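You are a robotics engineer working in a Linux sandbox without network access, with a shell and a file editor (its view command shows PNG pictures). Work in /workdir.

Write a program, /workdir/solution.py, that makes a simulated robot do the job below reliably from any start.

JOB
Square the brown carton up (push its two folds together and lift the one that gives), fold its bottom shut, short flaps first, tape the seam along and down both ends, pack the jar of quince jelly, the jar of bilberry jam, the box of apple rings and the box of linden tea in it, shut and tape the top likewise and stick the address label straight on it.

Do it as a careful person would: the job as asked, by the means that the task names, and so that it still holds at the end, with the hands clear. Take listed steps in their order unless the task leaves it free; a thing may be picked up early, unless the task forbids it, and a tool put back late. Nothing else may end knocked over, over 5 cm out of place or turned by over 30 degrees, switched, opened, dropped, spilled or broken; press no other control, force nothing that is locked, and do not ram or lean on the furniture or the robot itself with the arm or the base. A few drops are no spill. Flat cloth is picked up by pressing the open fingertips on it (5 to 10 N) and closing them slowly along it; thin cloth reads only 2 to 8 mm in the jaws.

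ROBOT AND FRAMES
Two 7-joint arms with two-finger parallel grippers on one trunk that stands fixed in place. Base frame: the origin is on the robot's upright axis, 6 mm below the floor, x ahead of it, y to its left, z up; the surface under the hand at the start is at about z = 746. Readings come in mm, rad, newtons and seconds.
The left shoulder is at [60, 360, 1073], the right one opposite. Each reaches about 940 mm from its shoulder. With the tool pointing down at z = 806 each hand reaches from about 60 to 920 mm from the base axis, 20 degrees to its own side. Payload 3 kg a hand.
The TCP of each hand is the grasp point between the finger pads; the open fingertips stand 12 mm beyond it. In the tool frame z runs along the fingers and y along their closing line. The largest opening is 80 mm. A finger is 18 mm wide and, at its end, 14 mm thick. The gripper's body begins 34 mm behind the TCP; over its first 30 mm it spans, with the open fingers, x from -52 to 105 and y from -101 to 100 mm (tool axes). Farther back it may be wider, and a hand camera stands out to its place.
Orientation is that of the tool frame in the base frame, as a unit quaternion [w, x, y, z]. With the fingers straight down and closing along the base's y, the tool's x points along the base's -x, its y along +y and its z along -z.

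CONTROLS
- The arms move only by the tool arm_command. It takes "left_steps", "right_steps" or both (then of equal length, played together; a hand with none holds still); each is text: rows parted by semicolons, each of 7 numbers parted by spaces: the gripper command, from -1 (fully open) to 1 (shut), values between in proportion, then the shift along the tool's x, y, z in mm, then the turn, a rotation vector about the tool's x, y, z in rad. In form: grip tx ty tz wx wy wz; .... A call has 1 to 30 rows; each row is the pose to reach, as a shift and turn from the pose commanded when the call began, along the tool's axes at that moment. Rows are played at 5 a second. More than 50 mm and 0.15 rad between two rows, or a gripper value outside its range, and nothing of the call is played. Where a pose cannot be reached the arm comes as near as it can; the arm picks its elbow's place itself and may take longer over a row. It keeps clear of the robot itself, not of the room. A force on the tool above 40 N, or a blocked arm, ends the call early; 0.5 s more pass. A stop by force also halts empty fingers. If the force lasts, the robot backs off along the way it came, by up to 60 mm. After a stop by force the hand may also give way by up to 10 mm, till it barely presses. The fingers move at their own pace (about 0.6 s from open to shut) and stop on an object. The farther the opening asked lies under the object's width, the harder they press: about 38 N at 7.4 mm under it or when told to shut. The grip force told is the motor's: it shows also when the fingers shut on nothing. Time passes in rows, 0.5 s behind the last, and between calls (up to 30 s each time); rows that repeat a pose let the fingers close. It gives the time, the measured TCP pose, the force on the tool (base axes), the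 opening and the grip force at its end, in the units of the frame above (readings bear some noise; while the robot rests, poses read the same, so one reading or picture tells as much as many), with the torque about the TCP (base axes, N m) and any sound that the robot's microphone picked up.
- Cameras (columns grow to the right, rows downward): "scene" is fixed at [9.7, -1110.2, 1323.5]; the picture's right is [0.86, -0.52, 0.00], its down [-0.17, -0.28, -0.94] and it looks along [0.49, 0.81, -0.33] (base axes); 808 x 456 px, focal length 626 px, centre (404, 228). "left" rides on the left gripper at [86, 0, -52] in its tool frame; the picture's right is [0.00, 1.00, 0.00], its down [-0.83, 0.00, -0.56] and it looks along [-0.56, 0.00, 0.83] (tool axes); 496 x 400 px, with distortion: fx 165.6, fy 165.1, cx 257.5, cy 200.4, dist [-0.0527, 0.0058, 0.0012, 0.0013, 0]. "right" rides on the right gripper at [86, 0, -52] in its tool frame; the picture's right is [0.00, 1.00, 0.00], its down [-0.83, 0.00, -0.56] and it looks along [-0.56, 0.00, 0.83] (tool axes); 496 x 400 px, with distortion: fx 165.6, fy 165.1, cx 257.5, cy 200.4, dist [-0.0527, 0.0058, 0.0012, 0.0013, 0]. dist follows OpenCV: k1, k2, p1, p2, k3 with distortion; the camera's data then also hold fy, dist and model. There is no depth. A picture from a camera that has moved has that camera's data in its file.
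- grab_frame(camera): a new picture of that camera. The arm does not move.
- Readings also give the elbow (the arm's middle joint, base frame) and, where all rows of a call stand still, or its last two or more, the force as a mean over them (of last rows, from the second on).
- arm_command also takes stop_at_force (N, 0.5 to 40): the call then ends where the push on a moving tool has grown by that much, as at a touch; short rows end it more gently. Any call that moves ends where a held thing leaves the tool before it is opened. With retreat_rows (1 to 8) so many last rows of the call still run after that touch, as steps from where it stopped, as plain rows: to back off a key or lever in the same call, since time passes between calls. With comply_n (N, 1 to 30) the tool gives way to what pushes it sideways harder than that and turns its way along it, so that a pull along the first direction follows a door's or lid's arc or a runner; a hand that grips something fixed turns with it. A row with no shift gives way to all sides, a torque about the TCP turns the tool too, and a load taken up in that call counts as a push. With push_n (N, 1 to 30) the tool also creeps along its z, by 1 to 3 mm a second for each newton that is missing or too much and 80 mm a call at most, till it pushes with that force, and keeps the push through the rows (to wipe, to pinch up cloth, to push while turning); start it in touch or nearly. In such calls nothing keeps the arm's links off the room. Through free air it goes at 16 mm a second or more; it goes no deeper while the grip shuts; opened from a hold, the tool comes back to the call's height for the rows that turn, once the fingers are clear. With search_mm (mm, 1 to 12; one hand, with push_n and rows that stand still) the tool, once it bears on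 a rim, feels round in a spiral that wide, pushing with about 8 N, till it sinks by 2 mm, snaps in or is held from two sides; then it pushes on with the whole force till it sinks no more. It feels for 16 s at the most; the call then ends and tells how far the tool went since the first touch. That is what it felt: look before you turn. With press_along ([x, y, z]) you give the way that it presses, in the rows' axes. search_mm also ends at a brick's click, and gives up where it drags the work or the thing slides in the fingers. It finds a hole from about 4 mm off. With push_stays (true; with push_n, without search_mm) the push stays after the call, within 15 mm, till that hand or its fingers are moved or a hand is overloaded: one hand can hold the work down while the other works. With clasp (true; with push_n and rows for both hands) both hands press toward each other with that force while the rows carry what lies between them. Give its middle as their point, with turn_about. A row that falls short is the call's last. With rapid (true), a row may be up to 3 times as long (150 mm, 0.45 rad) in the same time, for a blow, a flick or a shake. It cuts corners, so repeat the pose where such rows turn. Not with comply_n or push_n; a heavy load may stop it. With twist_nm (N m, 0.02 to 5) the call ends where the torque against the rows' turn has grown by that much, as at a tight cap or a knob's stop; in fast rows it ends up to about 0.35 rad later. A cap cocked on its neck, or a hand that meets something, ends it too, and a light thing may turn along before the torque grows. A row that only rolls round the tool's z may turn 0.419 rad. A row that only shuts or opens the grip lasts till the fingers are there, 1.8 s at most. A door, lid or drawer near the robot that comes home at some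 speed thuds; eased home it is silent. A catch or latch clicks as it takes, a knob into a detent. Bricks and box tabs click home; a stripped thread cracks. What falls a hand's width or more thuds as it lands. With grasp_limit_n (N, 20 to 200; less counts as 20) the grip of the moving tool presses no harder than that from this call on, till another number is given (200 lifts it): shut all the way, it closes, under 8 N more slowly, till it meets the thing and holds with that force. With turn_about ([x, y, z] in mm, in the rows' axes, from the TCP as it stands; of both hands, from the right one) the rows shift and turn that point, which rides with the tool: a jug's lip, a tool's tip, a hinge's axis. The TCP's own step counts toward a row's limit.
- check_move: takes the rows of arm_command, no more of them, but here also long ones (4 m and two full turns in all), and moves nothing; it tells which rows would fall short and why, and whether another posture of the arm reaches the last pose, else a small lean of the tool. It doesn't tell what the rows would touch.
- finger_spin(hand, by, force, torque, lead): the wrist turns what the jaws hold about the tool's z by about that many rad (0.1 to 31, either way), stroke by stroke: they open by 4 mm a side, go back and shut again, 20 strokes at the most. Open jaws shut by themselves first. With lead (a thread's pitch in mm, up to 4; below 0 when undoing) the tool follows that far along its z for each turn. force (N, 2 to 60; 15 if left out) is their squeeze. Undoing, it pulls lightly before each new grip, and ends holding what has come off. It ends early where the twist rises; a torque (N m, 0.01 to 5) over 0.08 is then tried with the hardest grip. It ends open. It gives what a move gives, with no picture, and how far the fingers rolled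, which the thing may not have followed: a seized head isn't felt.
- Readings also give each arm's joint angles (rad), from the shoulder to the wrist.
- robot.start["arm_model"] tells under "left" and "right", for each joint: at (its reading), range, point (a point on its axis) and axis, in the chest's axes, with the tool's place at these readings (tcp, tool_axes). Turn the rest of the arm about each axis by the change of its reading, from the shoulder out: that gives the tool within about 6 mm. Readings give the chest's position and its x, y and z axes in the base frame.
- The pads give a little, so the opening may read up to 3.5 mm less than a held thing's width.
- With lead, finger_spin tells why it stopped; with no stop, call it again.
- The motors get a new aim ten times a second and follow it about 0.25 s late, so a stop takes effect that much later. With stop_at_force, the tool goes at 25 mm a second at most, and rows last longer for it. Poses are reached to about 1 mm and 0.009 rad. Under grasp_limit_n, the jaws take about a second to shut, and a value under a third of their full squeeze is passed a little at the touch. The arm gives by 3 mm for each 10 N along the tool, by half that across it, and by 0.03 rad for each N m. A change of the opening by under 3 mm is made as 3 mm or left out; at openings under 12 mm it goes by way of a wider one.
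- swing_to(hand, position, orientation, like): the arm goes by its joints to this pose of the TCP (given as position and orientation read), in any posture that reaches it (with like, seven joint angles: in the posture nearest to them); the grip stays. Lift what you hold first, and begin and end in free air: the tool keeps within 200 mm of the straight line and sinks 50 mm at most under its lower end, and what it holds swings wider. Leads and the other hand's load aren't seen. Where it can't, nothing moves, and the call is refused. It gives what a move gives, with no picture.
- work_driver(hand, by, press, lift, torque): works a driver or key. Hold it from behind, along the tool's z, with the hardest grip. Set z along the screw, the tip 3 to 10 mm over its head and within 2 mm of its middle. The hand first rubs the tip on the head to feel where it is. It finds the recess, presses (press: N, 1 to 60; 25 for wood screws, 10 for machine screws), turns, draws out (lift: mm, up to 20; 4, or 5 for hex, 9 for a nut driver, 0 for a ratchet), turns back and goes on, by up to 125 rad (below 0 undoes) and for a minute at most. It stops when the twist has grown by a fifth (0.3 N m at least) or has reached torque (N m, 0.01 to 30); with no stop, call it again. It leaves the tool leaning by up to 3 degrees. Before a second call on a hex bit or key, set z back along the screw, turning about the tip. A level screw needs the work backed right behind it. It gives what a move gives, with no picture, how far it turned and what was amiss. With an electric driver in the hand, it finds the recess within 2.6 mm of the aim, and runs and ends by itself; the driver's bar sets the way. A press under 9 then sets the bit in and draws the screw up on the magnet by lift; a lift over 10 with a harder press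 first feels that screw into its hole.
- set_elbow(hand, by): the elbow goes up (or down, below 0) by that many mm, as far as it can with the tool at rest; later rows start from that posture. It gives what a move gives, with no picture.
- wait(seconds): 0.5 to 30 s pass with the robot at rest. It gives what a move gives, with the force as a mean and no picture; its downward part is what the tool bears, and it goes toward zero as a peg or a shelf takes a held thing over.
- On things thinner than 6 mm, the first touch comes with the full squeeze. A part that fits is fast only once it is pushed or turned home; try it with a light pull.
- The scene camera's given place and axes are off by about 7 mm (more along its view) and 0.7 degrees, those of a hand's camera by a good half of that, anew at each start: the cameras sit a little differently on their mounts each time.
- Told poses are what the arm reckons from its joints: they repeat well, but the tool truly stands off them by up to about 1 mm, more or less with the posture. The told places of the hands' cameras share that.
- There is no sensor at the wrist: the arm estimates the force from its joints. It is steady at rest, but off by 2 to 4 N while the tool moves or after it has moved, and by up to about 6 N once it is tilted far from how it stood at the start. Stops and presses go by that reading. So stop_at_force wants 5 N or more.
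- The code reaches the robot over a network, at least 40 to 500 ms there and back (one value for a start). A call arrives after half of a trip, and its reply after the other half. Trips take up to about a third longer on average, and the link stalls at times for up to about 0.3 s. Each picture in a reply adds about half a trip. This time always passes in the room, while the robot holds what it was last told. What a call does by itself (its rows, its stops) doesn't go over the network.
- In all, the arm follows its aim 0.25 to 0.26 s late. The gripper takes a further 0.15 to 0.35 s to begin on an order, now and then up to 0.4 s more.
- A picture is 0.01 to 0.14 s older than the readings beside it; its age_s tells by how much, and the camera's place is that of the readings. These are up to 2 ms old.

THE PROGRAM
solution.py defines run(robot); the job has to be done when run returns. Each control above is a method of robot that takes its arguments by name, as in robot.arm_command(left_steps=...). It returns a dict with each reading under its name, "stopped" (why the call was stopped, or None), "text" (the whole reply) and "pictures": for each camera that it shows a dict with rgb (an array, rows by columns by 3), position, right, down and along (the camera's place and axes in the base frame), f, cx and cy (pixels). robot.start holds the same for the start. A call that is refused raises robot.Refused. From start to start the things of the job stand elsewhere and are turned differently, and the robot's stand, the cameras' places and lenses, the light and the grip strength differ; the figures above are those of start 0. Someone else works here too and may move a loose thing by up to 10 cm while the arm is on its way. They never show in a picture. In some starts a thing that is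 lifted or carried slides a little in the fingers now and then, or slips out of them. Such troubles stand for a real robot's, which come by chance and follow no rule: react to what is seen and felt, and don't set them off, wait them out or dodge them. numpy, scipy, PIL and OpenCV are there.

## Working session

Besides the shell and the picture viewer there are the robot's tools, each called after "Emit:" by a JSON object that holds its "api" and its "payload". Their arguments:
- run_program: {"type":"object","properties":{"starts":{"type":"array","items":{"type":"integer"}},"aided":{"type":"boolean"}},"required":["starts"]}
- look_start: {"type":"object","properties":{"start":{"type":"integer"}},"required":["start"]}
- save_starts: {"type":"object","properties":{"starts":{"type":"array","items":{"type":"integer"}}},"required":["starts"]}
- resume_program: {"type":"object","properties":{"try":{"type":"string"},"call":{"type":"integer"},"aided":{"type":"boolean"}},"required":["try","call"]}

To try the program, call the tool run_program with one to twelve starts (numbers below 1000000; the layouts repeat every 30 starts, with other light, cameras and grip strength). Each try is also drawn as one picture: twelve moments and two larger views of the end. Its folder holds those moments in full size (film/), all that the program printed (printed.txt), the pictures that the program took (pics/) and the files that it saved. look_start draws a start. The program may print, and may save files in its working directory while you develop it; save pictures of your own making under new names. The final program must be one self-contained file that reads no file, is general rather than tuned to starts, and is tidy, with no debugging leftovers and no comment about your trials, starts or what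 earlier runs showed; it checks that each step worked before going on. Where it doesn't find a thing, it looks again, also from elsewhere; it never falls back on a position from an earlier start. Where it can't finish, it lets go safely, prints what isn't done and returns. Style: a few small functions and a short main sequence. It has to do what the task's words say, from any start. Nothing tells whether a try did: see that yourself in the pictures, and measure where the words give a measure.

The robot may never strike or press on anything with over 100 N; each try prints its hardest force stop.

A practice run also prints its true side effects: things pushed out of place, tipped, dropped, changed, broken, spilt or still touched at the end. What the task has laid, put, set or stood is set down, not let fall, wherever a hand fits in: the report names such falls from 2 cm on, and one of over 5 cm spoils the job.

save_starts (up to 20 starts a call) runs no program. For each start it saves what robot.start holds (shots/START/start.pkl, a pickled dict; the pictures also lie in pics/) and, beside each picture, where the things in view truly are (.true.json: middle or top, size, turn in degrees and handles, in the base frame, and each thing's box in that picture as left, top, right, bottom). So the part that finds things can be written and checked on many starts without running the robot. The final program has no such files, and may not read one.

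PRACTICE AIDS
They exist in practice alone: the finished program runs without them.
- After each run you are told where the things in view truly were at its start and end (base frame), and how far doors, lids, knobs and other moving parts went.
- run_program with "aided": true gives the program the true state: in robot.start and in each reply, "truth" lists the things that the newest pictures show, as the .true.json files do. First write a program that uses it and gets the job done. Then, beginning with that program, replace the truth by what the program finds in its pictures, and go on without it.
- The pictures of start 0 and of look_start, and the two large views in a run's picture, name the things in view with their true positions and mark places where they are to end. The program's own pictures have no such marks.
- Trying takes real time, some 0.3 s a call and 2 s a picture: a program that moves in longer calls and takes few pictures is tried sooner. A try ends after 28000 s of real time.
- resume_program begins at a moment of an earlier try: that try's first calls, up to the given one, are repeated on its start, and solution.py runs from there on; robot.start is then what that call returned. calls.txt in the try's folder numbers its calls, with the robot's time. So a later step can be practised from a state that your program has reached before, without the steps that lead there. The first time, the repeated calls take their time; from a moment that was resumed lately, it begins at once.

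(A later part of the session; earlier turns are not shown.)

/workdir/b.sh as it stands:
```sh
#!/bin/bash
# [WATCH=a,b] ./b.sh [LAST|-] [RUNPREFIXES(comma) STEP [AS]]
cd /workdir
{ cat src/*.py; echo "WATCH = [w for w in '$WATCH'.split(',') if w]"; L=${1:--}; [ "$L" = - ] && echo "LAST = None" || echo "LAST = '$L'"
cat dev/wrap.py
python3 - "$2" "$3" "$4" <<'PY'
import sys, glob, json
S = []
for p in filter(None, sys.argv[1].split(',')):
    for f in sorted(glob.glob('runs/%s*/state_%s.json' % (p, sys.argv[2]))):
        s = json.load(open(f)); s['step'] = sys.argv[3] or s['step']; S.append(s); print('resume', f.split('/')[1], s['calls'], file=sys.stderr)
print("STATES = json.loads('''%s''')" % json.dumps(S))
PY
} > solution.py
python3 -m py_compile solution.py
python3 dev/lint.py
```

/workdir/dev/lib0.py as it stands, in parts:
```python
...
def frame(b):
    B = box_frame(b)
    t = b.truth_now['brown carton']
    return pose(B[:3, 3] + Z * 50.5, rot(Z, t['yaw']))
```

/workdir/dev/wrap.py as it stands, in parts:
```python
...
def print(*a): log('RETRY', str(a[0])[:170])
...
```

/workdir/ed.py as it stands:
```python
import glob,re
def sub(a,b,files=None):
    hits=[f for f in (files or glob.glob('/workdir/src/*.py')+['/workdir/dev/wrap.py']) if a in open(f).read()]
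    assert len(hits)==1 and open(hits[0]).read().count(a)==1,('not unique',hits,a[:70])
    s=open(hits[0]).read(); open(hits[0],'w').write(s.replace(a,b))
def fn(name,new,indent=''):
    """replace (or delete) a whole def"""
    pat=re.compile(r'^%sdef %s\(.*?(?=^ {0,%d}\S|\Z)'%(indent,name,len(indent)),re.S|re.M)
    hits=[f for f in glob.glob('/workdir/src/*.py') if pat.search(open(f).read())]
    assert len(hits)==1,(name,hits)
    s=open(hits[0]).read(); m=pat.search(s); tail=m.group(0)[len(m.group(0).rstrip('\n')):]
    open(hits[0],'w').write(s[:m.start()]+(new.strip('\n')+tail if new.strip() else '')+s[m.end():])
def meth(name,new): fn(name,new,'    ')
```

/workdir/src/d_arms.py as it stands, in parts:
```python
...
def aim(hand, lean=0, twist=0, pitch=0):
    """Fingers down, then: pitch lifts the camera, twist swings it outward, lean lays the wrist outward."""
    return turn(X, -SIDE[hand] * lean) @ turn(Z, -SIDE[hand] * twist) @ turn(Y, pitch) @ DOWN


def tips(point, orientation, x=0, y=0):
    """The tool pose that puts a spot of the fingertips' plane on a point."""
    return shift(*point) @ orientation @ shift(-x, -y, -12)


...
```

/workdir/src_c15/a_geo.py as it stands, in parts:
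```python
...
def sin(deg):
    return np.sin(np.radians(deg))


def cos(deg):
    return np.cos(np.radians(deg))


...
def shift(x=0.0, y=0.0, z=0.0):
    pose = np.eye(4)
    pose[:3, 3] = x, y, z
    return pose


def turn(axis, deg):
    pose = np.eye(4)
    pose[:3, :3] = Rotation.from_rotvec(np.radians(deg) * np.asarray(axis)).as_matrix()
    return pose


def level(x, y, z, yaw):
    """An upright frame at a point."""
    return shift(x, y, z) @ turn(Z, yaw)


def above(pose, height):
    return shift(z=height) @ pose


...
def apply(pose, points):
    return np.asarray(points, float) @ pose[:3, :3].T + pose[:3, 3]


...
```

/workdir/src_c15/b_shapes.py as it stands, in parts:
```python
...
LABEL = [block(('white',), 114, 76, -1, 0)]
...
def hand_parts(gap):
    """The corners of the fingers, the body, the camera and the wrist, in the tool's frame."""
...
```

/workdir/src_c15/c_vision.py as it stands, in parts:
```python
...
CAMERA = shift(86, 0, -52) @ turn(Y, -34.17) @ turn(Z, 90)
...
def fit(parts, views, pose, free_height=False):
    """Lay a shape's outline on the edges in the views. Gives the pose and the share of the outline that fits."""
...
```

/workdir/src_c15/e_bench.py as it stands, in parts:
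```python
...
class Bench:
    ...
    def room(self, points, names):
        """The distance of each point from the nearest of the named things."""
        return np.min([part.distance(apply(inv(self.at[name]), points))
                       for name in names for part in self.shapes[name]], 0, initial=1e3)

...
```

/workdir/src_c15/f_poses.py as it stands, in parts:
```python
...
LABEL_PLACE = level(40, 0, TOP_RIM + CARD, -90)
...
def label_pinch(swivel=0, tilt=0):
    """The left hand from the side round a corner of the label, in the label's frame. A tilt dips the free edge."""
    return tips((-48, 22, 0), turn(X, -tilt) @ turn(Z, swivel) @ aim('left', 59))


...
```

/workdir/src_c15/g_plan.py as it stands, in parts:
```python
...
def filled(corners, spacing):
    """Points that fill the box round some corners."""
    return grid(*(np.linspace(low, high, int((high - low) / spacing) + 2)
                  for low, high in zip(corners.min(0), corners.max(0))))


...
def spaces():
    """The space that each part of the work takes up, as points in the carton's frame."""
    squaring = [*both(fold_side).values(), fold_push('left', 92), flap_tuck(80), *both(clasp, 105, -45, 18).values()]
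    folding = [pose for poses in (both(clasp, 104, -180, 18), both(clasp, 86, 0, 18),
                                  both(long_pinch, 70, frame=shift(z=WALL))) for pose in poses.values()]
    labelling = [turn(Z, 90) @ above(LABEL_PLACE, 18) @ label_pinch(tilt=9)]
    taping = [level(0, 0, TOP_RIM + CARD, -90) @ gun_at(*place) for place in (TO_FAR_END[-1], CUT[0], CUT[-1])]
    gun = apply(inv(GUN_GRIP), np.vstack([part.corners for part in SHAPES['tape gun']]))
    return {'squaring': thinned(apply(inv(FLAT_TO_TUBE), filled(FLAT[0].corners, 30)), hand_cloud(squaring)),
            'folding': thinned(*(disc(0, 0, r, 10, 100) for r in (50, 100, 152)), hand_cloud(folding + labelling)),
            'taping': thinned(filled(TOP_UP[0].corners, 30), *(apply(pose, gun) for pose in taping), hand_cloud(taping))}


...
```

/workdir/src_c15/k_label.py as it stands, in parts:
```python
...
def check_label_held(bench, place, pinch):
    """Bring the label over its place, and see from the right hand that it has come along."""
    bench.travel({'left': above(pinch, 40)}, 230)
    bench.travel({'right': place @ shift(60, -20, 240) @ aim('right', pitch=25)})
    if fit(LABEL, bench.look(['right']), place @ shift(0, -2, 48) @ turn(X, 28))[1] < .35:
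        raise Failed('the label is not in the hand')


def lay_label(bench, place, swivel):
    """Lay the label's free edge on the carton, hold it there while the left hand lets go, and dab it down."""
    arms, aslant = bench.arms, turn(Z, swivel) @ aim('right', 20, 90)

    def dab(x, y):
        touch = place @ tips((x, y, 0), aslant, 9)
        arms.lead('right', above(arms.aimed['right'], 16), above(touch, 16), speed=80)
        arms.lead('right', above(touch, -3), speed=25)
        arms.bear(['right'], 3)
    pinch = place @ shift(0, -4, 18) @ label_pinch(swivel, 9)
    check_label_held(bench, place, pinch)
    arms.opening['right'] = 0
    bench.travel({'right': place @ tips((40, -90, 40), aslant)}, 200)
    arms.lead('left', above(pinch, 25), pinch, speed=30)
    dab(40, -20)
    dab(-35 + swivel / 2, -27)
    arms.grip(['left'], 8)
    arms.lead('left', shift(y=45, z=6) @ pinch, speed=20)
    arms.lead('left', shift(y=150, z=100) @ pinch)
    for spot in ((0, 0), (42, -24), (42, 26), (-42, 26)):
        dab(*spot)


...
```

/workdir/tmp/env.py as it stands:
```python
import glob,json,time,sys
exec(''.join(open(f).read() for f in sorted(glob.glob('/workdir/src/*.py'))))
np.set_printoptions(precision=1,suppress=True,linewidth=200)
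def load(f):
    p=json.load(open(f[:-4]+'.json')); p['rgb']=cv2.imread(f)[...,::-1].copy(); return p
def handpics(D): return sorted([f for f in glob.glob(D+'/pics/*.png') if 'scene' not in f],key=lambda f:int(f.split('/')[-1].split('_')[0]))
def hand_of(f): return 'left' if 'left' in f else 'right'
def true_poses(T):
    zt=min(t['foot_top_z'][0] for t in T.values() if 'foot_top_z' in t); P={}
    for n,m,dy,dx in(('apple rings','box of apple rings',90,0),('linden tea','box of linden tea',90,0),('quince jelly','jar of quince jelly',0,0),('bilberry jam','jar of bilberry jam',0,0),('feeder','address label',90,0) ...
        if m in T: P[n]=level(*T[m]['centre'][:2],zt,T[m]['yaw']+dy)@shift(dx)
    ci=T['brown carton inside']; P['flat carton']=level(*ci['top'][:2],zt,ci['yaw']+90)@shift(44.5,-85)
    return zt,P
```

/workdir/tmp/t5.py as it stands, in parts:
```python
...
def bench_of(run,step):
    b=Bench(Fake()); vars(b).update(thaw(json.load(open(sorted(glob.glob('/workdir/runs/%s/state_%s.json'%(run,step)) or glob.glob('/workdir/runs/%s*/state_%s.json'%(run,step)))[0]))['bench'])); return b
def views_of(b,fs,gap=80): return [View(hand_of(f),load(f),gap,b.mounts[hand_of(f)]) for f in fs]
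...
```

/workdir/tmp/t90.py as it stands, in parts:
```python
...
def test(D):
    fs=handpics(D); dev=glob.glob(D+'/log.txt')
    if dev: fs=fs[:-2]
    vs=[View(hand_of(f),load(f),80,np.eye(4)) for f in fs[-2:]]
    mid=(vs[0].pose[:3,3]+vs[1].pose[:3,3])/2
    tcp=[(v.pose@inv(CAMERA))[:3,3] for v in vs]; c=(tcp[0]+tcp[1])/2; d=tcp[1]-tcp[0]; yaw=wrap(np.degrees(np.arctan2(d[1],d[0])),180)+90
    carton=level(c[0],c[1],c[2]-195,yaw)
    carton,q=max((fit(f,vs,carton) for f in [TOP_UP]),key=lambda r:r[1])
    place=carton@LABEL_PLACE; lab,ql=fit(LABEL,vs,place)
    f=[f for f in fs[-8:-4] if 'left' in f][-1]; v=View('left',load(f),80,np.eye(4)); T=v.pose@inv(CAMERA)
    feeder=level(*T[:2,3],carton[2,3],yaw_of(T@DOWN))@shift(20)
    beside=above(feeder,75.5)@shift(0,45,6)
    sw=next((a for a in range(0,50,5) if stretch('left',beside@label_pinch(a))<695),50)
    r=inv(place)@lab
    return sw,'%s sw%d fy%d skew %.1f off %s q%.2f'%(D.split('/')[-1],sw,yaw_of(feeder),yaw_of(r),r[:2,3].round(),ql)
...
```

```bash
cd /workdir && python3 - <<'E'
from ed import *
fn('label_pinch', '''def label_pinch(swivel=0, laying=False):
    """The left hand from the side round a corner of the label, in the label's frame. For laying, the free edge dips."""
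    lean, dip = (90, 22) if laying else (59, 0)
    return tips((-48, 22, 0), turn(X, dip) @ turn(Z, swivel) @ aim('left', lean))
''')
sub("label_pinch(tilt=9)", "label_pinch(laying=True)")
sub("label_pinch(swivel, 9)", "label_pinch(swivel, laying=True)")
E
cd tmp; cat > t91.py <<'E'
from t5 import *
b=bench_of('094_start89','stick_label'); b.at['carton']=level(540,0,b.top,90); place=b.at['carton']@LABEL_PLACE
for s in (0,10,20,30,40,50):
    old=place@shift(0,-4,18)@tips((-48, 22, 0), turn(X, -9) @ turn(Z, s) @ aim('left', 59)); new=place@shift(0,-4,18)@label_pinch(s,True)
    print(s,[[round(b.room(apply(p,filled(part,4)),['carton']).min(),1) for part in hand_parts(8)] for p in (old,new)])
print([ (p.min(0),p.max(0)) for p in hand_parts(8)])
E
python3 t91.py; cd ..; cat x.sh; grep -n "fresh" dev/wrap.py | head; python3 -c "
import json
for r in ('094_start89','094_start57'): print(json.load(open('runs/%s/state_stick_label.json'%r))['calls'])"
```

```text
0 [[np.float64(-6.8), np.float64(24.7), np.float64(20.3), np.float64(25.0), np.float64(19.7), np.float64(70.5), np.float64(70.4)], [np.float64(-6.8), np.float64(24.7), np.float64(20.3), np.float64(25.0), np.float64(19.7), np.float64(70.5), np.float64(70.4)]]
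10 [[np.float64(-7.1), np.float64(24.4), np.float64(15.5), np.float64(28.2), np.float64(21.6), np.float64(64.4), np.float64(67.3)], [np.float64(-7.5), np.float64(24.0), np.float64(15.7), np.float64(28.0), np.float64(13.9), np.float64(62.6), np.float64(66.8)]]
20 [[np.float64(-7.3), np.float64(24.1), np.float64(10.6), np.float64(29.9), np.float64(23.7), np.float64(55.9), np.float64(61.5)], [np.float64(-8.2), np.float64(23.3), np.float64(9.2), np.float64(30.8), np.float64(9.2), np.float64(52.7), np.float64(60.1)]]
30 [[np.float64(-7.4), np.float64(23.8), np.float64(3.9), np.float64(31.2), np.float64(25.9), np.float64(44.2), np.float64(54.6)], [np.float64(-8.9), np.float64(22.6), np.float64(2.7), np.float64(31.9), np.float64(5.0), np.float64(40.6), np.float64(50.7)]]
40 [[np.float64(-7.4), np.float64(23.5), np.float64(-3.6), np.float64(30.7), np.float64(28.1), np.float64(32.7), np.float64(44.2)], [np.float64(-9.5), np.float64(22.1), np.float64(-4.3), np.float64(31.3), np.float64(3.0), np.float64(28.2), np.float64(40.3)]]
50 [[np.float64(-7.3), np.float64(23.3), np.float64(-8.2), np.float64(28.7), np.float64(30.4), np.float64(30.1), np.float64(31.9)], [np.float64(-10.0), np.float64(21.6), np.float64(-11.7), np.float64(29.0), np.float64(1.0), np.float64(24.3), np.float64(27.1)]]
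[(array([-11.,   4., -34.]), array([11., 30., 12.])), (array([-11., -30., -34.]), array([11., -4., 12.])), (array([ -32., -101., -100.]), array([ 32., 101., -34.])), (array([ -52.,  -35., -100.]), array([-32.,  35., -40.])), (array([ 66., -20., -72.]), array([105.,  20., -34.])), (array([ -50.,  -50., -260.]), array([  50.,   50., -100.])), (array([ -22.,  -90., -134.]), array([  22.,   90., -100.]))]
#!/bin/bash
# ./x.sh dev/xN.py RUNPREFIX STEP [CALL]: run function trial(bench) from a saved state (CALL: resume elsewhere, arms as measured)
cd /workdir; ./b.sh - $2 $3 trial; { cat $1; echo "STEPS = [trial]"; [ -n "$4" ] && echo "STATES[0]['arms'] = {}; STATES[0]['calls'] = $4"; } >> solution.py; python3 -m py_compile solution.py
33:        s.r, s.n, s.start, s.Refused, s.truth, s.fresh = robot, n, robot.start, robot.Refused, {}, {}
39:                t = {t['name']: t for t in r.get('truth') or []}; s.truth.update(t); s.fresh.update(t)
42:            s.fresh = {}; s.pending = (s.n, where(), [h for h in SIDE if h + '_steps' in k], r)
56:            self.robot.grab_frame(camera=self.robot.pending[2][0] if inside else 'scene'); log('      pic', self.robot.n, carton_truth(self.robot.fresh), *(['label' + f1([*t['centre'], t['yaw'], t['tilt'], *t['foot_top_z']]) for t in [self.robot.fresh.get('address label')] if t and 'label' in self.robot.pending[1]]), *(['gun' + f1([*t['centre'], t['yaw'], t['tilt']]) for t in [self.robot.fresh.get('blue tape gun')] if t and 'over' in self.robot.pending[1]]), *(n[:3] + f1([*t['centre'], t['yaw'], t['tilt']]) for n in GOODS for t in [self.robot.fresh.get(NAMES[n][0])] if inside and t and abs(t['centre'][1]) < 150))
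64:        t = b.arms.robot.fresh
138:    log('END', carton_truth(spy.fresh))
552
563
```

```bash
cd /workdir && WATCH=lay_label,take_label ./b.sh - 094_start89,094_start57 stick_label
```

```text
resume 094_start89 552
resume 094_start57 563
```

Emit:
{"api": "resume_program", "payload": {"try": "094_start89", "call": 552, "aided": true}}

```text
start 89: the program ran to its end; ended at 1271 s after 110 calls; force stops 0; side effects: none; picture: runs/111_start89/film.png
truly, at the start (base frame, mm): jar of quince jelly middle [781.0, 180.0, 768.0], turned -47.0 degrees; brown carton inside top [504.0, 88.0, 826.0], turned -100.0 degrees; jar of bilberry jam middle [763.0, -151.0, 768.0], turned 106.0 degrees; box of apple rings middle [460.0, -288.0, 757.0], turned -100.0 degrees; box of linden tea middle [525.0, 306.0, 755.0], turned 132.0 degrees; address label middle [806.0, 325.0, 812.0], turned -112.0 degrees; brown carton right top flap middle [599.0, -138.0, 742.0], turned to -0.0 degrees (shut 90.0, open 0.0); brown carton back top flap middle [609.0, -104.0, 749.0], turned to 0.0 degrees (shut 90.0, open 0.0); blue tape gun middle [675.0, -396.0, 766.0], turned 4.0 degrees; brown carton right wall middle [511.0, -122.0, 742.0], turned to 2.0 degrees (shut 90.0, open 0.0); brown carton back wall middle [517.0, -87.0, 749.0], turned to 178.0 degrees (shut 90.0, open 0.0); brown carton left bottom flap middle [465.0, 131.0, 746.0], turned to 0.0 degrees (shut 90.0, open 0.0); brown carton left wall middle [554.0, 115.0, 746.0], turned to 2.0 degrees (shut 90.0, open 0.0); brown carton front bottom flap middle [455.0, 97.0, 739.0], turned to 0.0 degrees (shut 90.0, open 0.0); leaflet middle [948.0, -39.0, 870.0], turned -97.0 degrees; brown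 carton right bottom flap middle [422.0, -105.0, 742.0], turned to -0.0 degrees (shut 90.0, open 0.0)
truly, at the end (base frame, mm): brown carton middle [539.0, 89.0, 790.0], turned 0.0 degrees; address label middle [537.0, 43.0, 842.0], turned -93.0 degrees; brown carton front top flap middle [539.0, 45.0, 840.0], turned to 90.0 degrees (shut 90.0, open 0.0); brown carton back top flap middle [546.0, -42.0, 840.0], turned to 89.9 degrees (shut 90.0, open 0.0); brown carton back wall middle [546.0, -85.0, 790.0], turned to 92.3 degrees (shut 90.0, open 0.0); brown carton left top flap middle [464.0, 3.0, 837.0], turned to 89.7 degrees (shut 90.0, open 0.0); blue tape gun middle [682.0, -395.0, 766.0], turned 4.0 degrees; brown carton left wall middle [421.0, 2.0, 790.0], turned to 87.7 degrees (shut 90.0, open 0.0); brown carton back bottom flap middle [546.0, -42.0, 739.0], turned to 90.0 degrees (shut 90.0, open 0.0); brown carton right wall middle [664.0, 2.0, 790.0], turned to 87.7 degrees (shut 90.0, open 0.0)
truly, parts that move: brown carton right top flap turns from 90 (shut) to 0 (open) degrees: -0 at the start, -0 to 92.2 on the way, 89.7 at the end; brown carton back top flap turns from 90 (shut) to 0 (open) degrees: 0 at the start, 0 to 90.3 on the way, 89.9 at the end; brown carton right wall turns from 90 (shut) to 0 (open) degrees: 2 at the start, 2 to 94.7 on the way, 87.7 at the end; brown carton back wall turns from 90 (shut) to 0 (open) degrees: 178 at the start, 85.3 to 178 on the way, 92.3 at the end; brown carton left bottom flap turns from 90 (shut) to 0 (open) degrees: 0 at the start, 0 to 90 on the way, 89.7 at the end; brown carton left wall turns from 90 (shut) to 0 (open) degrees: 2 at the start, 2 to 94.7 on the way, 87.7 at the end;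 brown carton front bottom flap turns from 90 (shut) to 0 (open) degrees: 0 at the start, -2.4 to 90.3 on the way, 90 at the end; brown carton right bottom flap turns from 90 (shut) to 0 (open) degrees: -0 at the start, -0 to 93.4 on the way, 89.7 at the end
```

```bash
cd /workdir; sed -n '/take_label/,$p' runs/111_*/log.txt | grep -E "label\(|CHECK|take_label|lay_label" | sed -E 's/lt=.*yaw-?[0-9]+//; s/attempt>stick_label>//' | cut -c1-110 | head -48
```

```text
[579] 1107s take_label:1499 L(787,414,824) e(0,-0,-0) F(2,5,2) g40 E(359,476,1136) 
      pic 580  label(806,325,812,-112,0,812,813)
[581] 1109s take_label:1500 L(770,373,818) e(0,0,-0) F(2,6,1) g40 
      pic 582  label(806,325,812,-112,0,812,813)
[583] 1111s stick_label>take_label>grip:1501 L(771,372,828) e(1,-1,10) F(-1,2,19) g0 
      pic 584  label(806,323,822,-112,0,812,831)
[585] 1116s take_label:1502 L(761,377,909) e(1,0,0) F(2,5,1) g0 
      pic 586  label(793,341,871,-121,44,830,912)
CHECK held 0.675 (-6.4,-1.7,1.0)
[590] 1128s lay_label>travel:1526 R(580,-52,896) e(-0,-0,-1) F(-1,-1,1) g0 
      pic 591  label(534,45,883,-94,34,853,912)
[592] 1130s lay_label:1527 L(486,70,868) e(0,0,0) F(3,6,1) g0 
      pic 593  label(537,40,856,-93,22,842,870)
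[594] 1133s stick_label>lay_label>dab:1520 R(577,26,876) e(0,-0,-0) F(0,0,-0) g0 
      pic 595  label(537,40,856,-94,21,842,870)
[596] 1134s stick_label>lay_label>dab:1521 R(577,26,857) e(-0,-0,0) F(1,1,3) g0 
      pic 597  label(536,40,856,-94,24,842,870)
[599] 1138s stick_label>lay_label>dab:1520 R(514,19,876) e(-0,-1,-0) F(1,-0,3) g0 
      pic 600  label(537,40,856,-94,22,842,870)
[601] 1139s stick_label>lay_label>dab:1521 R(514,20,858) e(0,0,1) F(0,2,3) g0 
      pic 602  label(536,38,859,-94,39,842,876)
[604] 1142s stick_label>lay_label>grip:1530 L(486,71,868) e(0,0,-0) F(2,6,2) g9 
      pic 605  label(536,39,857,-94,30,842,872)
[606] 1146s lay_label:1531 L(485,115,874) e(-0,-0,1) F(3,6,0) g9 
      pic 607  label(537,42,850,-94,18,842,858)
[608] 1147s lay_label:1532 L(486,220,968) e(0,-0,0) F(3,6,1) g9 
      pic 609  label(537,43,844,-93,4,842,845)
[610] 1149s stick_label>lay_label>dab:1520 R(536,46,876) e(-0,-0,-0) F(-0,-0,2) g0 
      pic 611  label(537,43,842,-93,0,842,843)
[612] 1151s stick_label>lay_label>dab:1521 R(537,46,857) e(0,0,0) F(1,-1,3) g0 
      pic 613  label(537,43,842,-93,0,842,843)
[615] 1154s stick_label>lay_label>dab:1520 R(579,22,876) e(0,-0,-0) F(-1,0,1) g0 
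      pic 616  label(537,43,842,-93,0,842,843)
[617] 1155s stick_label>lay_label>dab:1521 R(579,22,857) e(1,0,-0) F(-1,-0,1) g0 
      pic 618  label(537,43,842,-93,0,842,843)
[620] 1158s stick_label>lay_label>dab:1520 R(578,72,876) e(-0,0,-0) F(-0,1,1) g0 
      pic 621  label(537,43,842,-93,0,842,843)
[622] 1160s stick_label>lay_label>dab:1521 R(578,72,857) e(-0,-0,-0) F(-1,1,0) g0 
      pic 623  label(537,43,842,-93,0,842,843)
[625] 1164s stick_label>lay_label>dab:1520 R(495,72,876) e(0,-0,-0) F(-0,0,0) g0 
      pic 626  label(537,43,842,-93,0,842,843)
[627] 1165s stick_label>lay_label>dab:1521 R(495,72,857) e(-0,0,-0) F(-0,1,1) g0 
      pic 628  label(537,43,842,-93,0,842,843)
CHECK label 0.75 (-6.3,1.0,-4.2) true ['(-3.0)', 0]
CHECK label 0.74 (-1.5,-0.3,-4.7) true ['(-3.0)', 0]
```

```bash
cd /workdir && python3 - <<'E'
from ed import *
fn('label_pinch', '''def label_pinch(swivel):
    """The left hand aslant from the side round a corner of the label, in the label's frame."""
    return tips((-48, 22, swivel / 5), turn(Z, swivel) @ aim('left', 59))


def label_hold(swivel=0):
    """The same hand holding the label over its place, with the free edge dipped."""
    within_jaws = np.degrees(np.arctan2(sin(swivel), cos(swivel) * sin(59)))
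    return tips((-48, 18, 18), turn(X, 22 + swivel / 6) @ turn(Z, within_jaws) @ aim('left', 90))
''')
sub("turn(Z, 90) @ above(LABEL_PLACE, 18) @ label_pinch(laying=True)", "turn(Z, 90) @ LABEL_PLACE @ label_hold()")
sub("place @ shift(0, -4, 18) @ label_pinch(swivel, laying=True)", "place @ label_hold(swivel)")
E
cd tmp; cat > t91.py <<'E'
from t5 import *
b=bench_of('094_start89','stick_label'); b.at['carton']=level(540,0,b.top,90); place=b.at['carton']@LABEL_PLACE
for s in (0,10,20,30,35,40,50):
    old=place@shift(0,-4,18)@tips((-48, 22, 0), turn(X, -9) @ turn(Z, s) @ aim('left', 59)); new=place@label_hold(s)
    print(s,[[int(b.room(apply(p,filled(part,4)),['carton']).min()) for part in hand_parts(8)] for p in (old,new)])
E
python3 t91.py; cd ..; WATCH=lay_label,take_label ./b.sh - 094_start89,094_start57 stick_label
```

```text
0 [[-6, 24, 20, 24, 19, 70, 70], [-6, 24, 20, 24, 19, 70, 70]]
10 [[-7, 24, 15, 28, 21, 64, 67], [-7, 23, 15, 29, 14, 60, 65]]
20 [[-7, 24, 10, 29, 23, 55, 61], [-7, 22, 9, 32, 8, 49, 57]]
30 [[-7, 23, 3, 31, 25, 44, 54], [-8, 21, 2, 32, 3, 36, 47]]
35 [[-7, 23, 0, 31, 27, 38, 49], [-8, 21, -1, 32, 2, 30, 41]]
40 [[-7, 23, -3, 30, 28, 32, 44], [-9, 20, -3, 32, 2, 27, 35]]
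50 [[-7, 23, -8, 28, 30, 30, 31], [-9, 19, -10, 29, 0, 25, 24]]resume 094_start89 552
resume 094_start57 563
```

Emit:
{"api": "resume_program", "payload": {"try": "094_start89", "call": 552, "aided": true}}

```text
start 89: the program ran to its end; ended at 1270 s after 110 calls; force stops 0; side effects: none; picture: runs/112_start89/film.png
truly, at the start (base frame, mm): jar of quince jelly middle [781.0, 180.0, 768.0], turned -47.0 degrees; brown carton inside top [504.0, 88.0, 826.0], turned -100.0 degrees; jar of bilberry jam middle [763.0, -151.0, 768.0], turned 106.0 degrees; box of apple rings middle [460.0, -288.0, 757.0], turned -100.0 degrees; box of linden tea middle [525.0, 306.0, 755.0], turned 132.0 degrees; address label middle [806.0, 325.0, 812.0], turned -112.0 degrees; brown carton right top flap middle [599.0, -138.0, 742.0], turned to -0.0 degrees (shut 90.0, open 0.0); brown carton back top flap middle [609.0, -104.0, 749.0], turned to 0.0 degrees (shut 90.0, open 0.0); blue tape gun middle [675.0, -396.0, 766.0], turned 4.0 degrees; brown carton right wall middle [511.0, -122.0, 742.0], turned to 2.0 degrees (shut 90.0, open 0.0); brown carton back wall middle [517.0, -87.0, 749.0], turned to 178.0 degrees (shut 90.0, open 0.0); brown carton left bottom flap middle [465.0, 131.0, 746.0], turned to 0.0 degrees (shut 90.0, open 0.0); brown carton left wall middle [554.0, 115.0, 746.0], turned to 2.0 degrees (shut 90.0, open 0.0); brown carton front bottom flap middle [455.0, 97.0, 739.0], turned to 0.0 degrees (shut 90.0, open 0.0); leaflet middle [948.0, -39.0, 870.0], turned -97.0 degrees; brown carton right bottom flap middle [422.0, -105.0, 742.0], turned to -0.0 degrees (shut 90.0, open 0.0)
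truly, at the end (base frame, mm): brown carton middle [540.0, 88.0, 790.0], turned 0.0 degrees; address label middle [540.0, 42.0, 842.0], turned -90.0 degrees; brown carton front top flap middle [539.0, 45.0, 840.0], turned to 90.0 degrees (shut 90.0, open 0.0); brown carton back top flap middle [546.0, -42.0, 840.0], turned to 89.9 degrees (shut 90.0, open 0.0); brown carton back wall middle [546.0, -85.0, 790.0], turned to 92.3 degrees (shut 90.0, open 0.0); brown carton left top flap middle [464.0, 3.0, 837.0], turned to 89.7 degrees (shut 90.0, open 0.0); blue tape gun middle [682.0, -395.0, 766.0], turned 4.0 degrees; brown carton left wall middle [421.0, 2.0, 790.0], turned to 87.7 degrees (shut 90.0, open 0.0); brown carton back bottom flap middle [546.0, -42.0, 739.0], turned to 90.0 degrees (shut 90.0, open 0.0); brown carton right wall middle [664.0, 1.0, 790.0], turned to 87.7 degrees (shut 90.0, open 0.0)
truly, parts that move: brown carton right top flap turns from 90 (shut) to 0 (open) degrees: -0 at the start, -0 to 89.7 on the way, 89.7 at the end; brown carton back top flap turns from 90 (shut) to 0 (open) degrees: 0 at the start, 0 to 90 on the way, 89.9 at the end; brown carton right wall turns from 90 (shut) to 0 (open) degrees: 2 at the start, 2 to 87.7 on the way, 87.7 at the end; brown carton back wall turns from 90 (shut) to 0 (open) degrees: 178 at the start, 92.3 to 178 on the way, 92.3 at the end; brown carton left bottom flap turns from 90 (shut) to 0 (open) degrees: 0 at the start, 0 to 0 on the way, 0 at the end; brown carton left wall turns from 90 (shut) to 0 (open) degrees: 2 at the start, 2 to 87.7 on the way, 87.7 at the end; brown carton front bottom flap turns from 90 (shut) to 0 (open) degrees: 0 at the start, 0 to 90 on the way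, 90 at the end; brown carton right bottom flap turns from 90 (shut) to 0 (open) degrees: -0 at the start, -0 to -0 on the way, -0 at the end
```

Emit:
{"api": "resume_program", "payload": {"try": "094_start57", "call": 563, "aided": true}}

```text
start 57: the program ran to its end; ended at 1365 s after 110 calls; force stops 0; side effects: none; picture: runs/113_start57/film.png
truly, at the start (base frame, mm): jar of quince jelly middle [572.0, 381.0, 776.0], turned 12.0 degrees; brown carton inside top [616.0, 38.0, 834.0], turned -91.0 degrees; jar of bilberry jam middle [439.0, -158.0, 776.0], turned 94.0 degrees; box of apple rings middle [740.0, -323.0, 765.0], turned -144.0 degrees; box of linden tea middle [469.0, 52.0, 763.0], turned 103.0 degrees; address label middle [769.0, 268.0, 820.0], turned -133.0 degrees; brown carton back bottom flap middle [563.0, -131.0, 757.0], turned to 0.0 degrees (shut 90.0, open 0.0); brown carton right bottom flap middle [566.0, -166.0, 750.0], turned to -0.0 degrees (shut 90.0, open 0.0); brown carton back wall middle [657.0, -133.0, 757.0], turned to 178.0 degrees (shut 90.0, open 0.0); brown carton right wall middle [656.0, -168.0, 750.0], turned to 2.0 degrees (shut 90.0, open 0.0); brown carton right top flap middle [746.0, -170.0, 750.0], turned to -0.0 degrees (shut 90.0, open 0.0); brown carton back top flap middle [751.0, -135.0, 757.0], turned to 0.0 degrees (shut 90.0, open 0.0); brown carton left bottom flap middle [572.0, 74.0, 754.0], turned to 0.0 degrees (shut 90.0, open 0.0); brown carton front bottom flap middle [567.0, 39.0, 747.0], turned to 0.0 degrees (shut 90.0, open 0.0); brown carton left wall middle [662.0, 72.0, 754.0], turned to 2.0 degrees (shut 90.0, open 0.0); label feeder middle [788.0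, 251.0, 783.0], turned -133.0 degrees
truly, at the end (base frame, mm): brown carton middle [559.0, 88.0, 797.0], turned 0.0 degrees; address label middle [561.0, 43.0, 850.0], turned -88.0 degrees; brown carton front top flap middle [559.0, 45.0, 848.0], turned to 90.0 degrees (shut 90.0, open 0.0); brown carton back top flap middle [566.0, -42.0, 848.0], turned to 89.9 degrees (shut 90.0, open 0.0); brown carton back wall middle [566.0, -86.0, 798.0], turned to 92.3 degrees (shut 90.0, open 0.0); brown carton left top flap middle [484.0, 3.0, 844.0], turned to 89.7 degrees (shut 90.0, open 0.0); brown carton left wall middle [440.0, 1.0, 798.0], turned to 87.7 degrees (shut 90.0, open 0.0); brown carton back bottom flap middle [566.0, -42.0, 747.0], turned to 90.0 degrees (shut 90.0, open 0.0); blue tape gun middle [657.0, -511.0, 774.0], turned 10.0 degrees; label feeder middle [788.0, 251.0, 783.0], turned -133.0 degrees
truly, parts that move: brown carton back bottom flap turns from 90 (shut) to 0 (open) degrees: 0 at the start, -1.5 to 90.3 on the way, 90 at the end; brown carton right bottom flap turns from 90 (shut) to 0 (open) degrees: -0 at the start, -0 to 90.4 on the way, 89.7 at the end; brown carton back wall turns from 90 (shut) to 0 (open) degrees: 178 at the start, 84.9 to 178 on the way, 92.3 at the end; brown carton right wall turns from 90 (shut) to 0 (open) degrees: 2 at the start, 2 to 95.1 on the way, 87.7 at the end; brown carton right top flap turns from 90 (shut) to 0 (open) degrees: -0 at the start, -0 to 92.6 on the way, 89.7 at the end; brown carton back top flap turns from 90 (shut) to 0 (open) degrees: 0 at the start, -0.1 to 90.3 on the way, 89.9 at the end; brown carton left bottom flap turns from 90 (shut) to 0 (open) degrees: 0 at the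 start, 0 to 90 on the way, 89.7 at the end; brown carton front bottom flap turns from 90 (shut) to 0 (open) degrees: 0 at the start, -2.1 to 90.3 on the way, 90 at the end
```

```bash
cd /workdir; for n in 112 113; do sed -n '/take_label/,$p' runs/${n}_*/log.txt | grep -E "label\(|CHECK|take_label|lay_label" | sed -E 's/lt=.*yaw-?[0-9]+//; s/attempt>stick_label>//' | cut -c1-110 > tmp/o.txt; sed -n '4,13p;20,27p' tmp/o.txt; tail -2 tmp/o.txt; done; grep "CHECK label" runs/094_start{57,89}/log.txt; grep -h "CHECK label" runs/{094,095,102,106}_*/log.txt | awk 'NR%2{print $6}' | tr -d "[]'(),\n" | sed 's/\(\.[0-9]\)/\1 /g'
```

```text
      pic 582  label(806,325,812,-112,0,812,813)
[583] 1111s stick_label>take_label>grip:1506 L(770,375,830) e(0,2,7) F(-2,6,14) g0 
      pic 584  label(806,323,822,-112,0,812,832)
[585] 1115s take_label:1507 L(761,377,914) e(-0,-0,0) F(3,4,1) g0 
      pic 586  label(794,337,874,-121,44,834,915)
CHECK held 0.6375 (-3.9,-2.1,3.3)
[590] 1127s lay_label>travel:1531 R(580,-51,897) e(-0,-0,-0) F(0,1,2) g0 
      pic 591  label(538,45,882,-90,36,852,912)
[592] 1130s lay_label:1532 L(485,70,869) e(0,-0,1) F(3,7,1) g0 
      pic 593  label(540,38,856,-90,19,842,870)
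[601] 1138s stick_label>lay_label>dab:1526 R(514,20,858) e(0,-0,1) F(0,2,1) g0 
      pic 602  label(540,37,857,-90,36,842,873)
[604] 1141s stick_label>lay_label>grip:1535 L(485,70,869) e(-0,-1,0) F(3,6,1) g8 
      pic 605  label(540,40,856,-90,23,842,870)
[606] 1144s lay_label:1536 L(485,116,874) e(0,0,0) F(3,6,1) g8 
      pic 607  label(540,42,843,-90,3,842,845)
[608] 1146s lay_label:1537 L(484,221,968) e(-0,0,0) F(3,7,0) g8 
      pic 609  label(540,42,843,-90,2,842,844)
CHECK label 0.76 (-4.4,-0.7,-0.9) true ['(0.0)', 0]
CHECK label 0.74 (-5.8,-0.9,-1.5) true ['(0.0)', 0]
      pic 593  label(769,268,820,-133,0,820,821)
[594] 1196s stick_label>take_label>grip:1506 L(752,327,838) e(1,-1,5) F(2,-2,9) g1 
      pic 595  label(769,266,830,-133,0,820,840)
[596] 1201s take_label:1507 L(744,335,923) e(0,0,-0) F(3,-0,-1) g0 
      pic 597  label(761,288,883,-143,45,839,926)
CHECK held 0.4875 (-3.1,-1.0,4.5)
[601] 1214s lay_label>travel:1531 R(602,-51,905) e(-0,0,-0) F(0,0,1) g0 
      pic 602  label(559,46,891,-88,37,861,921)
[603] 1216s lay_label:1532 L(504,68,876) e(0,0,-0) F(3,-1,2) g0 
      pic 604  label(561,39,864,-89,19,850,879)
[612] 1226s stick_label>lay_label>dab:1526 R(540,18,865) e(0,0,1) F(-0,-0,3) g0 
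      pic 613  label(561,38,866,-89,37,850,881)
[615] 1230s stick_label>lay_label>grip:1535 L(504,68,876) e(-0,-0,-0) F(2,-1,-1) g9 
      pic 616  label(561,41,864,-88,26,850,878)
[617] 1233s lay_label:1536 L(504,113,882) e(0,-0,0) F(3,1,-1) g9 
      pic 618  label(561,43,851,-88,3,850,853)
[619] 1235s lay_label:1537 L(503,218,976) e(-1,0,1) F(2,-1,-2) g9 
      pic 620  label(561,43,851,-88,2,850,852)
CHECK label 0.76 (4.6,1.7,1.1) true ['(2.0)', 0]
CHECK label 0.74 (2.0,0.6,0.2) true ['(2.0)', 0]
runs/094_start57/log.txt:CHECK label 0.76 (-6.0,-0.0,-0.0) true ['(0.0)', 0]
runs/094_start57/log.txt:CHECK label 0.76 (-6.5,-0.4,-0.2) true ['(0.0)', 0]
runs/094_start89/log.txt:CHECK label 0.73 (-6.0,3.7,-1.4) true ['(-1.0)', 0]
runs/094_start89/log.txt:CHECK label 0.72 (-6.6,3.3,-1.5) true ['(-1.0)', 0]
-1.0 1.0 0.0 0.0 1.0 -1.0 -1.0 0.0 0.0 0.0 0.0 1.0 -1.0 0.0 0.0 0.0 -1.0 0.0 0.0 -1.0 0.0 0.0 1.0 1.0 0.0 1.0 1.0 
```

```bash
cd /workdir && grep "CHECK held" runs/094_start{57,89}/log.txt; grep -h "CHECK held" runs/{094,095,102,106}_*/log.txt | awk '{printf "%.2f ",$3}'; cd tmp; cat > t92.py <<'E'
from t5 import *
for run,src,sw in (('113_start57','094_start57',35),('112_start89','094_start89',25),('106_start121',)*2+(0,),('106_start125',)*2+(0,),('106_start138',)*2+(0,),('106_start144',)*2+(0,)):
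    b=bench_of(run,'press_label'); place=b.at['carton']@LABEL_PLACE
    want=(place@shift(60,-20,240)@aim('right',pitch=25)@CAMERA)[:3,3]
    f=min([f for f in handpics('/workdir/runs/'+run) if 'right' in f][-40:],key=lambda f:norm(json.load(open(f[:-4]+'.json'))['position']-want))
    vs=views_of(b,[f]); pinch=place@label_hold(sw)
    print(run,[(z,a,round(fit(LABEL,vs,place@shift(0,-2,z)@turn(X,a)@turn(Y,p))[1],2).item()) for z,a,p in ((48,28,0),(44,28,0),(44,28,8),(44,32,8),(42,32,12),(42,28,14))])
E
python3 t92.py
```

```text
runs/094_start57/log.txt:CHECK held 0.5125 (-6.0,-6.7,-2.9)
runs/094_start89/log.txt:CHECK held 0.5375 (-4.2,-0.2,2.0)
0.64 0.61 0.51 0.64 0.65 0.54 0.64 0.60 0.65 0.65 0.65 0.61 0.64 0.61 0.64 0.62 0.61 0.62 0.61 0.60 0.62 0.61 0.61 0.64 0.62 0.60 0.65 113_start57 [(48, 28, 0.49), (44, 28, 0.65), (44, 28, 0.64), (44, 32, 0.7), (42, 32, 0.85), (42, 28, 0.84)]
112_start89 [(48, 28, 0.64), (44, 28, 0.69), (44, 28, 0.62), (44, 32, 0.72), (42, 32, 0.86), (42, 28, 0.84)]
106_start121 [(48, 28, 0.62), (44, 28, 0.74), (44, 28, 0.71), (44, 32, 0.74), (42, 32, 0.94), (42, 28, 0.89)]
106_start125 [(48, 28, 0.6), (44, 28, 0.64), (44, 28, 0.64), (44, 32, 0.72), (42, 32, 0.72), (42, 28, 0.88)]
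106_start138 [(48, 28, 0.64), (44, 28, 0.74), (44, 28, 0.72), (44, 32, 0.71), (42, 32, 0.92), (42, 28, 0.89)]
106_start144 [(48, 28, 0.6), (44, 28, 0.69), (44, 28, 0.72), (44, 32, 0.74), (42, 32, 0.91), (42, 28, 0.89)]
```

```bash
cd /workdir && python3 - <<'E'
from ed import *
sub("place @ shift(0, -2, 48) @ turn(X, 28))[1] < .35", "place @ shift(0, -2, 42) @ turn(X, 30) @ turn(Y, 13))[1] < .35")
E
WATCH=lay_label,take_label ./b.sh -
```

```text
(no output)
```

Emit:
{"api": "run_program", "payload": {"starts": [149,151,40026,51217,62408,73599,84790,95981,107172,118363,129554,140745], "aided": true}}

```text
start 149: the program ran to its end; ended at 1241 s after 601 calls; force stops 0; side effects: none; picture: runs/114_start149/film.png
truly, at the start (base frame, mm): brown carton middle [548.0, 80.0, 751.0], turned -100.0 degrees; jar of quince jelly middle [781.0, 180.0, 780.0], turned -47.0 degrees; brown carton inside top [504.0, 88.0, 838.0], turned -100.0 degrees; jar of bilberry jam middle [763.0, -151.0, 780.0], turned 106.0 degrees; box of apple rings middle [460.0, -288.0, 769.0], turned -100.0 degrees; box of linden tea middle [525.0, 306.0, 767.0], turned 132.0 degrees; address label middle [806.0, 325.0, 825.0], turned -112.0 degrees; brown carton back top flap middle [609.0, -104.0, 761.0], turned to 0.0 degrees (shut 90.0, open 0.0); brown carton right top flap middle [599.0, -138.0, 754.0], turned to -0.0 degrees (shut 90.0, open 0.0); brown carton back wall middle [517.0, -87.0, 761.0], turned to 178.0 degrees (shut 90.0, open 0.0); brown carton right wall middle [511.0, -122.0, 754.0], turned to 2.0 degrees (shut 90.0, open 0.0); brown carton back bottom flap middle [425.0, -70.0, 761.0], turned to 0.0 degrees (shut 90.0, open 0.0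); brown carton right bottom flap middle [422.0, -105.0, 754.0], turned to -0.0 degrees (shut 90.0, open 0.0); brown carton front top flap middle [640.0, 63.0, 751.0], turned to 0.0 degrees (shut 90.0, open 0.0); brown carton left bottom flap middle [465.0, 131.0, 758.0], turned to 0.0 degrees (shut 90.0, open 0.0); brown carton left wall middle [554.0, 115.0, 758.0], turned to 2.0 degrees (shut 90.0, open 0.0)
truly, at the end (base frame, mm): brown carton middle [539.0, 88.0, 802.0], turned 0.0 degrees; address label middle [537.0, 44.0, 855.0], turned -89.0 degrees; brown carton front top flap middle [539.0, 45.0, 853.0], turned to 89.9 degrees (shut 90.0, open 0.0); brown carton back top flap middle [545.0, -42.0, 853.0], turned to 89.9 degrees (shut 90.0, open 0.0); brown carton back wall middle [545.0, -85.0, 802.0], turned to 92.3 degrees (shut 90.0, open 0.0); brown carton left top flap middle [463.0, 3.0, 849.0], turned to 89.7 degrees (shut 90.0, open 0.0); blue tape gun middle [688.0, -396.0, 778.0], turned 3.0 degrees; brown carton left wall middle [420.0, 1.0, 802.0], turned to 87.7 degrees (shut 90.0, open 0.0); brown carton back bottom flap middle [545.0, -42.0, 751.0], turned to 90.0 degrees (shut 90.0, open 0.0)
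truly, parts that move: brown carton back top flap turns from 90 (shut) to 0 (open) degrees: 0 at the start, -0.1 to 90.3 on the way, 89.9 at the end; brown carton right top flap turns from 90 (shut) to 0 (open) degrees: -0 at the start, -0 to 93.2 on the way, 89.7 at the end; brown carton back wall turns from 90 (shut) to 0 (open) degrees: 178 at the start, 85.1 to 178 on the way, 92.3 at the end; brown carton right wall turns from 90 (shut) to 0 (open) degrees: 2 at the start, 2 to 94.9 on the way, 87.7 at the end; brown carton back bottom flap turns from 90 (shut) to 0 (open) degrees: 0 at the start, -1.5 to 90.3 on the way, 90 at the end; brown carton right bottom flap turns from 90 (shut) to 0 (open) degrees: -0 at the start, -0 to 90 on the way, 89.7 at the end; brown carton front top flap turns from 90 (shut) to 0 (open) degrees: 0 at the start, 0 to 90.3 on the way, 89.9 at the end; brown carton left bottom flap turns from 90 (shut) to 0 (open) degrees: 0 at the start, 0 to 90 on the way, 89.7 at the end

start 151: the program ran to its end; ended at 1426 s after 630 calls; force stops 0; side effects: none; picture: runs/114_start151/film.png
truly, at the start (base frame, mm): brown carton middle [519.0, -6.0, 741.0], turned -94.0 degrees; jar of quince jelly middle [420.0, 257.0, 771.0], turned 8.0 degrees; brown carton inside top [475.0, -2.0, 828.0], turned -94.0 degrees; jar of bilberry jam middle [479.0, -364.0, 771.0], turned -35.0 degrees; box of apple rings middle [337.0, -310.0, 760.0], turned -105.0 degrees; box of linden tea middle [548.0, 176.0, 758.0], turned -24.0 degrees; address label middle [606.0, 296.0, 815.0], turned -85.0 degrees; label feeder middle [632.0, 298.0, 777.0], turned -85.0 degrees; brown carton right wall middle [504.0, -210.0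, 744.0], turned to 2.0 degrees (shut 90.0, open 0.0); brown carton back wall middle [507.0, -175.0, 751.0], turned to 178.0 degrees (shut 90.0, open 0.0); brown carton right top flap middle [594.0, -217.0, 744.0], turned to -0.0 degrees (shut 90.0, open 0.0); brown carton right bottom flap middle [414.0, -204.0, 744.0], turned to -0.0 degrees (shut 90.0, open 0.0); brown carton back top flap middle [600.0, -182.0, 751.0], turned to 0.0 degrees (shut 90.0, open 0.0); brown carton back bottom flap middle [413.0, -168.0, 751.0], turned to 0.0 degrees (shut 90.0, open 0.0); leaflet middle [794.0, -281.0, 872.0], turned -99.0 degrees; brown carton left bottom flap middle [432.0, 36.0, 748.0], turned to 0.0 degrees (shut 90.0, open 0.0)
truly, at the end (base frame, mm): brown carton middle [470.0, 38.0, 792.0], turned 0.0 degrees; address label middle [474.0, -6.0, 845.0], turned -89.0 degrees; brown carton back top flap middle [478.0, -92.0, 843.0], turned to 90.0 degrees (shut 90.0, open 0.0); brown carton back wall middle [478.0, -136.0, 792.0], turned to 92.3 degrees (shut 90.0, open 0.0); label feeder middle [632.0, 298.0, 777.0], turned -85.0 degrees; brown carton left top flap middle [395.0, -48.0, 839.0], turned to 89.7 degrees (shut 90.0, open 0.0); brown carton right top flap middle [553.0, -50.0, 839.0], turned to 89.7 degrees (shut 90.0, open 0.0); brown carton front top flap middle [470.0, -5.0, 843.0], turned to 90.0 degrees (shut 90.0, open 0.0); brown carton back bottom flap middle [478.0, -92.0, 741.0], turned to 90.0 degrees (shut 90.0, open 0.0); brown carton left wall middle [352.0, -50.0, 792.0], turned to 87.7 degrees (shut 90.0, open 0.0); brown carton right wall middle [596.0, -48.0, 792.0], turned to 87.7 degrees (shut 90.0, open 0.0); blue tape gun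 middle [495.0, -542.0, 769.0], turned -4.0 degrees; leaflet middle [794.0, -281.0, 872.0], turned -99.0 degrees
truly, parts that move: brown carton right wall turns from 90 (shut) to 0 (open) degrees: 2 at the start, 2 to 94.9 on the way, 87.7 at the end; brown carton back wall turns from 90 (shut) to 0 (open) degrees: 178 at the start, 85.1 to 178 on the way, 92.3 at the end; brown carton right top flap turns from 90 (shut) to 0 (open) degrees: -0 at the start, -0 to 93.6 on the way, 89.7 at the end; brown carton right bottom flap turns from 90 (shut) to 0 (open) degrees: -0 at the start, -0 to 92 on the way, 89.7 at the end; brown carton back top flap turns from 90 (shut) to 0 (open) degrees: 0 at the start, -1.3 to 90.3 on the way, 90 at the end; brown carton back bottom flap turns from 90 (shut) to 0 (open) degrees: 0 at the start, -1.5 to 90.3 on the way, 90 at the end; brown carton left bottom flap turns from 90 (shut) to 0 (open) degrees: 0 at the start, 0 to 90.7 on the way, 89.7 at the end; brown carton left top flap turns from 90 (shut) to 0 (open) degrees: 0 at the start, 0 to 92.2 on the way, 89.7 at the end

start 40026: the program ran to its end; ended at 1348 s after 683 calls; force stops 0; side effects: none; picture: runs/114_start40026/film.png
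truly, at the start (base frame, mm): jar of quince jelly middle [439.0, 267.0, 780.0], turned 25.0 degrees; brown carton inside top [545.0, 99.0, 838.0], turned -120.0 degrees; jar of bilberry jam middle [546.0, -267.0, 780.0], turned -114.0 degrees; box of apple rings middle [431.0, -262.0, 769.0], turned 78.0 degrees; box of linden tea middle [645.0, 291.0, 767.0], turned 177.0 degrees; address label middle [731.0, 309.0, 825.0], turned -86.0 degrees; brown carton back top flap middle [580.0, -117.0, 761.0], turned to 0.0 degrees (shut 90.0, open 0.0); brown carton right top flap middle [559.0, -146.0, 754.0], turned to -0.0 degrees (shut 90.0, open 0.0); brown carton back wall middle [499.0, -71.0, 761.0], turned to 178.0 degrees (shut 90.0, open 0.0); brown carton right wall middle [481.0, -101.0, 754.0], turned to 2.0 degrees (shut 90.0, open 0.0); brown carton front top flap middle [665.0, 30.0, 751.0], turned to 0.0 degrees (shut 90.0, open 0.0); brown carton back bottom flap middle [418.0, -24.0, 761.0], turned to 0.0 degrees (shut 90.0, open 0.0); brown carton left bottom flap middle [523.0, 152.0, 758.0], turned to 0.0 degrees (shut 90.0, open 0.0); brown carton left top flap middle [679.0, 62.0, 758.0], turned to 0.0 degrees (shut 90.0, open 0.0); brown carton right bottom flap middle [404.0, -56.0, 754.0], turned to -0.0 degrees (shut 90.0, open 0.0); leaflet middle [887.0, -16.0, 882.0], turned -95.0 degrees
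truly, at the end (base frame, mm): brown carton middle [510.0, 88.0, 802.0], turned -1.0 degrees; address label middle [513.0, 45.0, 855.0], turned -91.0 degrees; brown carton front top flap middle [509.0, 45.0, 853.0], turned to 90.0 degrees (shut 90.0, open 0.0); brown carton back top flap middle [514.0, -42.0, 853.0], turned to 89.9 degrees (shut 90.0, open 0.0); brown carton back wall middle [513.0, -85.0, 802.0], turned to 92.3 degrees (shut 90.0, open 0.0); brown carton left top flap middle [433.0, 5.0, 849.0], turned to 89.7 degrees (shut 90.0, open 0.0); blue tape gun middle [624.0, -444.0, 778.0], turned 15.0 degrees; brown carton left wall middle [390.0, 4.0, 802.0], turned to 87.7 degrees (shut 90.0, open 0.0); label feeder middle [757.0, 311.0, 787.0], turned -86.0 degrees; brown carton back bottom flap middle [514.0, -42.0, 751.0], turned to 90.0 degrees (shut 90.0, open 0.0); brown carton right wall middle [633.0, -1.0, 802.0], turned to 87.7 degrees (shut 90.0, open 0.0)
truly, parts that move: brown carton back top flap turns from 90 (shut) to 0 (open) degrees: 0 at the start, -0.4 to 90.3 on the way, 89.9 at the end; brown carton right top flap turns from 90 (shut) to 0 (open) degrees: -0 at the start, -0 to 93.8 on the way, 89.7 at the end; brown carton back wall turns from 90 (shut) to 0 (open) degrees: 178 at the start, 85.1 to 178 on the way, 92.3 at the end; brown carton right wall turns from 90 (shut) to 0 (open) degrees: 2 at the start, 2 to 94.9 on the way, 87.7 at the end; brown carton front top flap turns from 90 (shut) to 0 (open) degrees: 0 at the start, -0.3 to 90.3 on the way, 90 at the end; brown carton back bottom flap turns from 90 (shut) to 0 (open) degrees: 0 at the start, -1.5 to 90.3 on the way, 90 at the end; brown carton left bottom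 flap turns from 90 (shut) to 0 (open) degrees: 0 at the start, 0 to 90 on the way, 89.7 at the end; brown carton left top flap turns from 90 (shut) to 0 (open) degrees: 0 at the start, -0.1 to 91.6 on the way, 89.7 at the end

start 51217: the program ran to its end; ended at 1491 s after 634 calls; force stops 1, the hardest at 40 N; side effects: none; picture: runs/114_start51217/film.png
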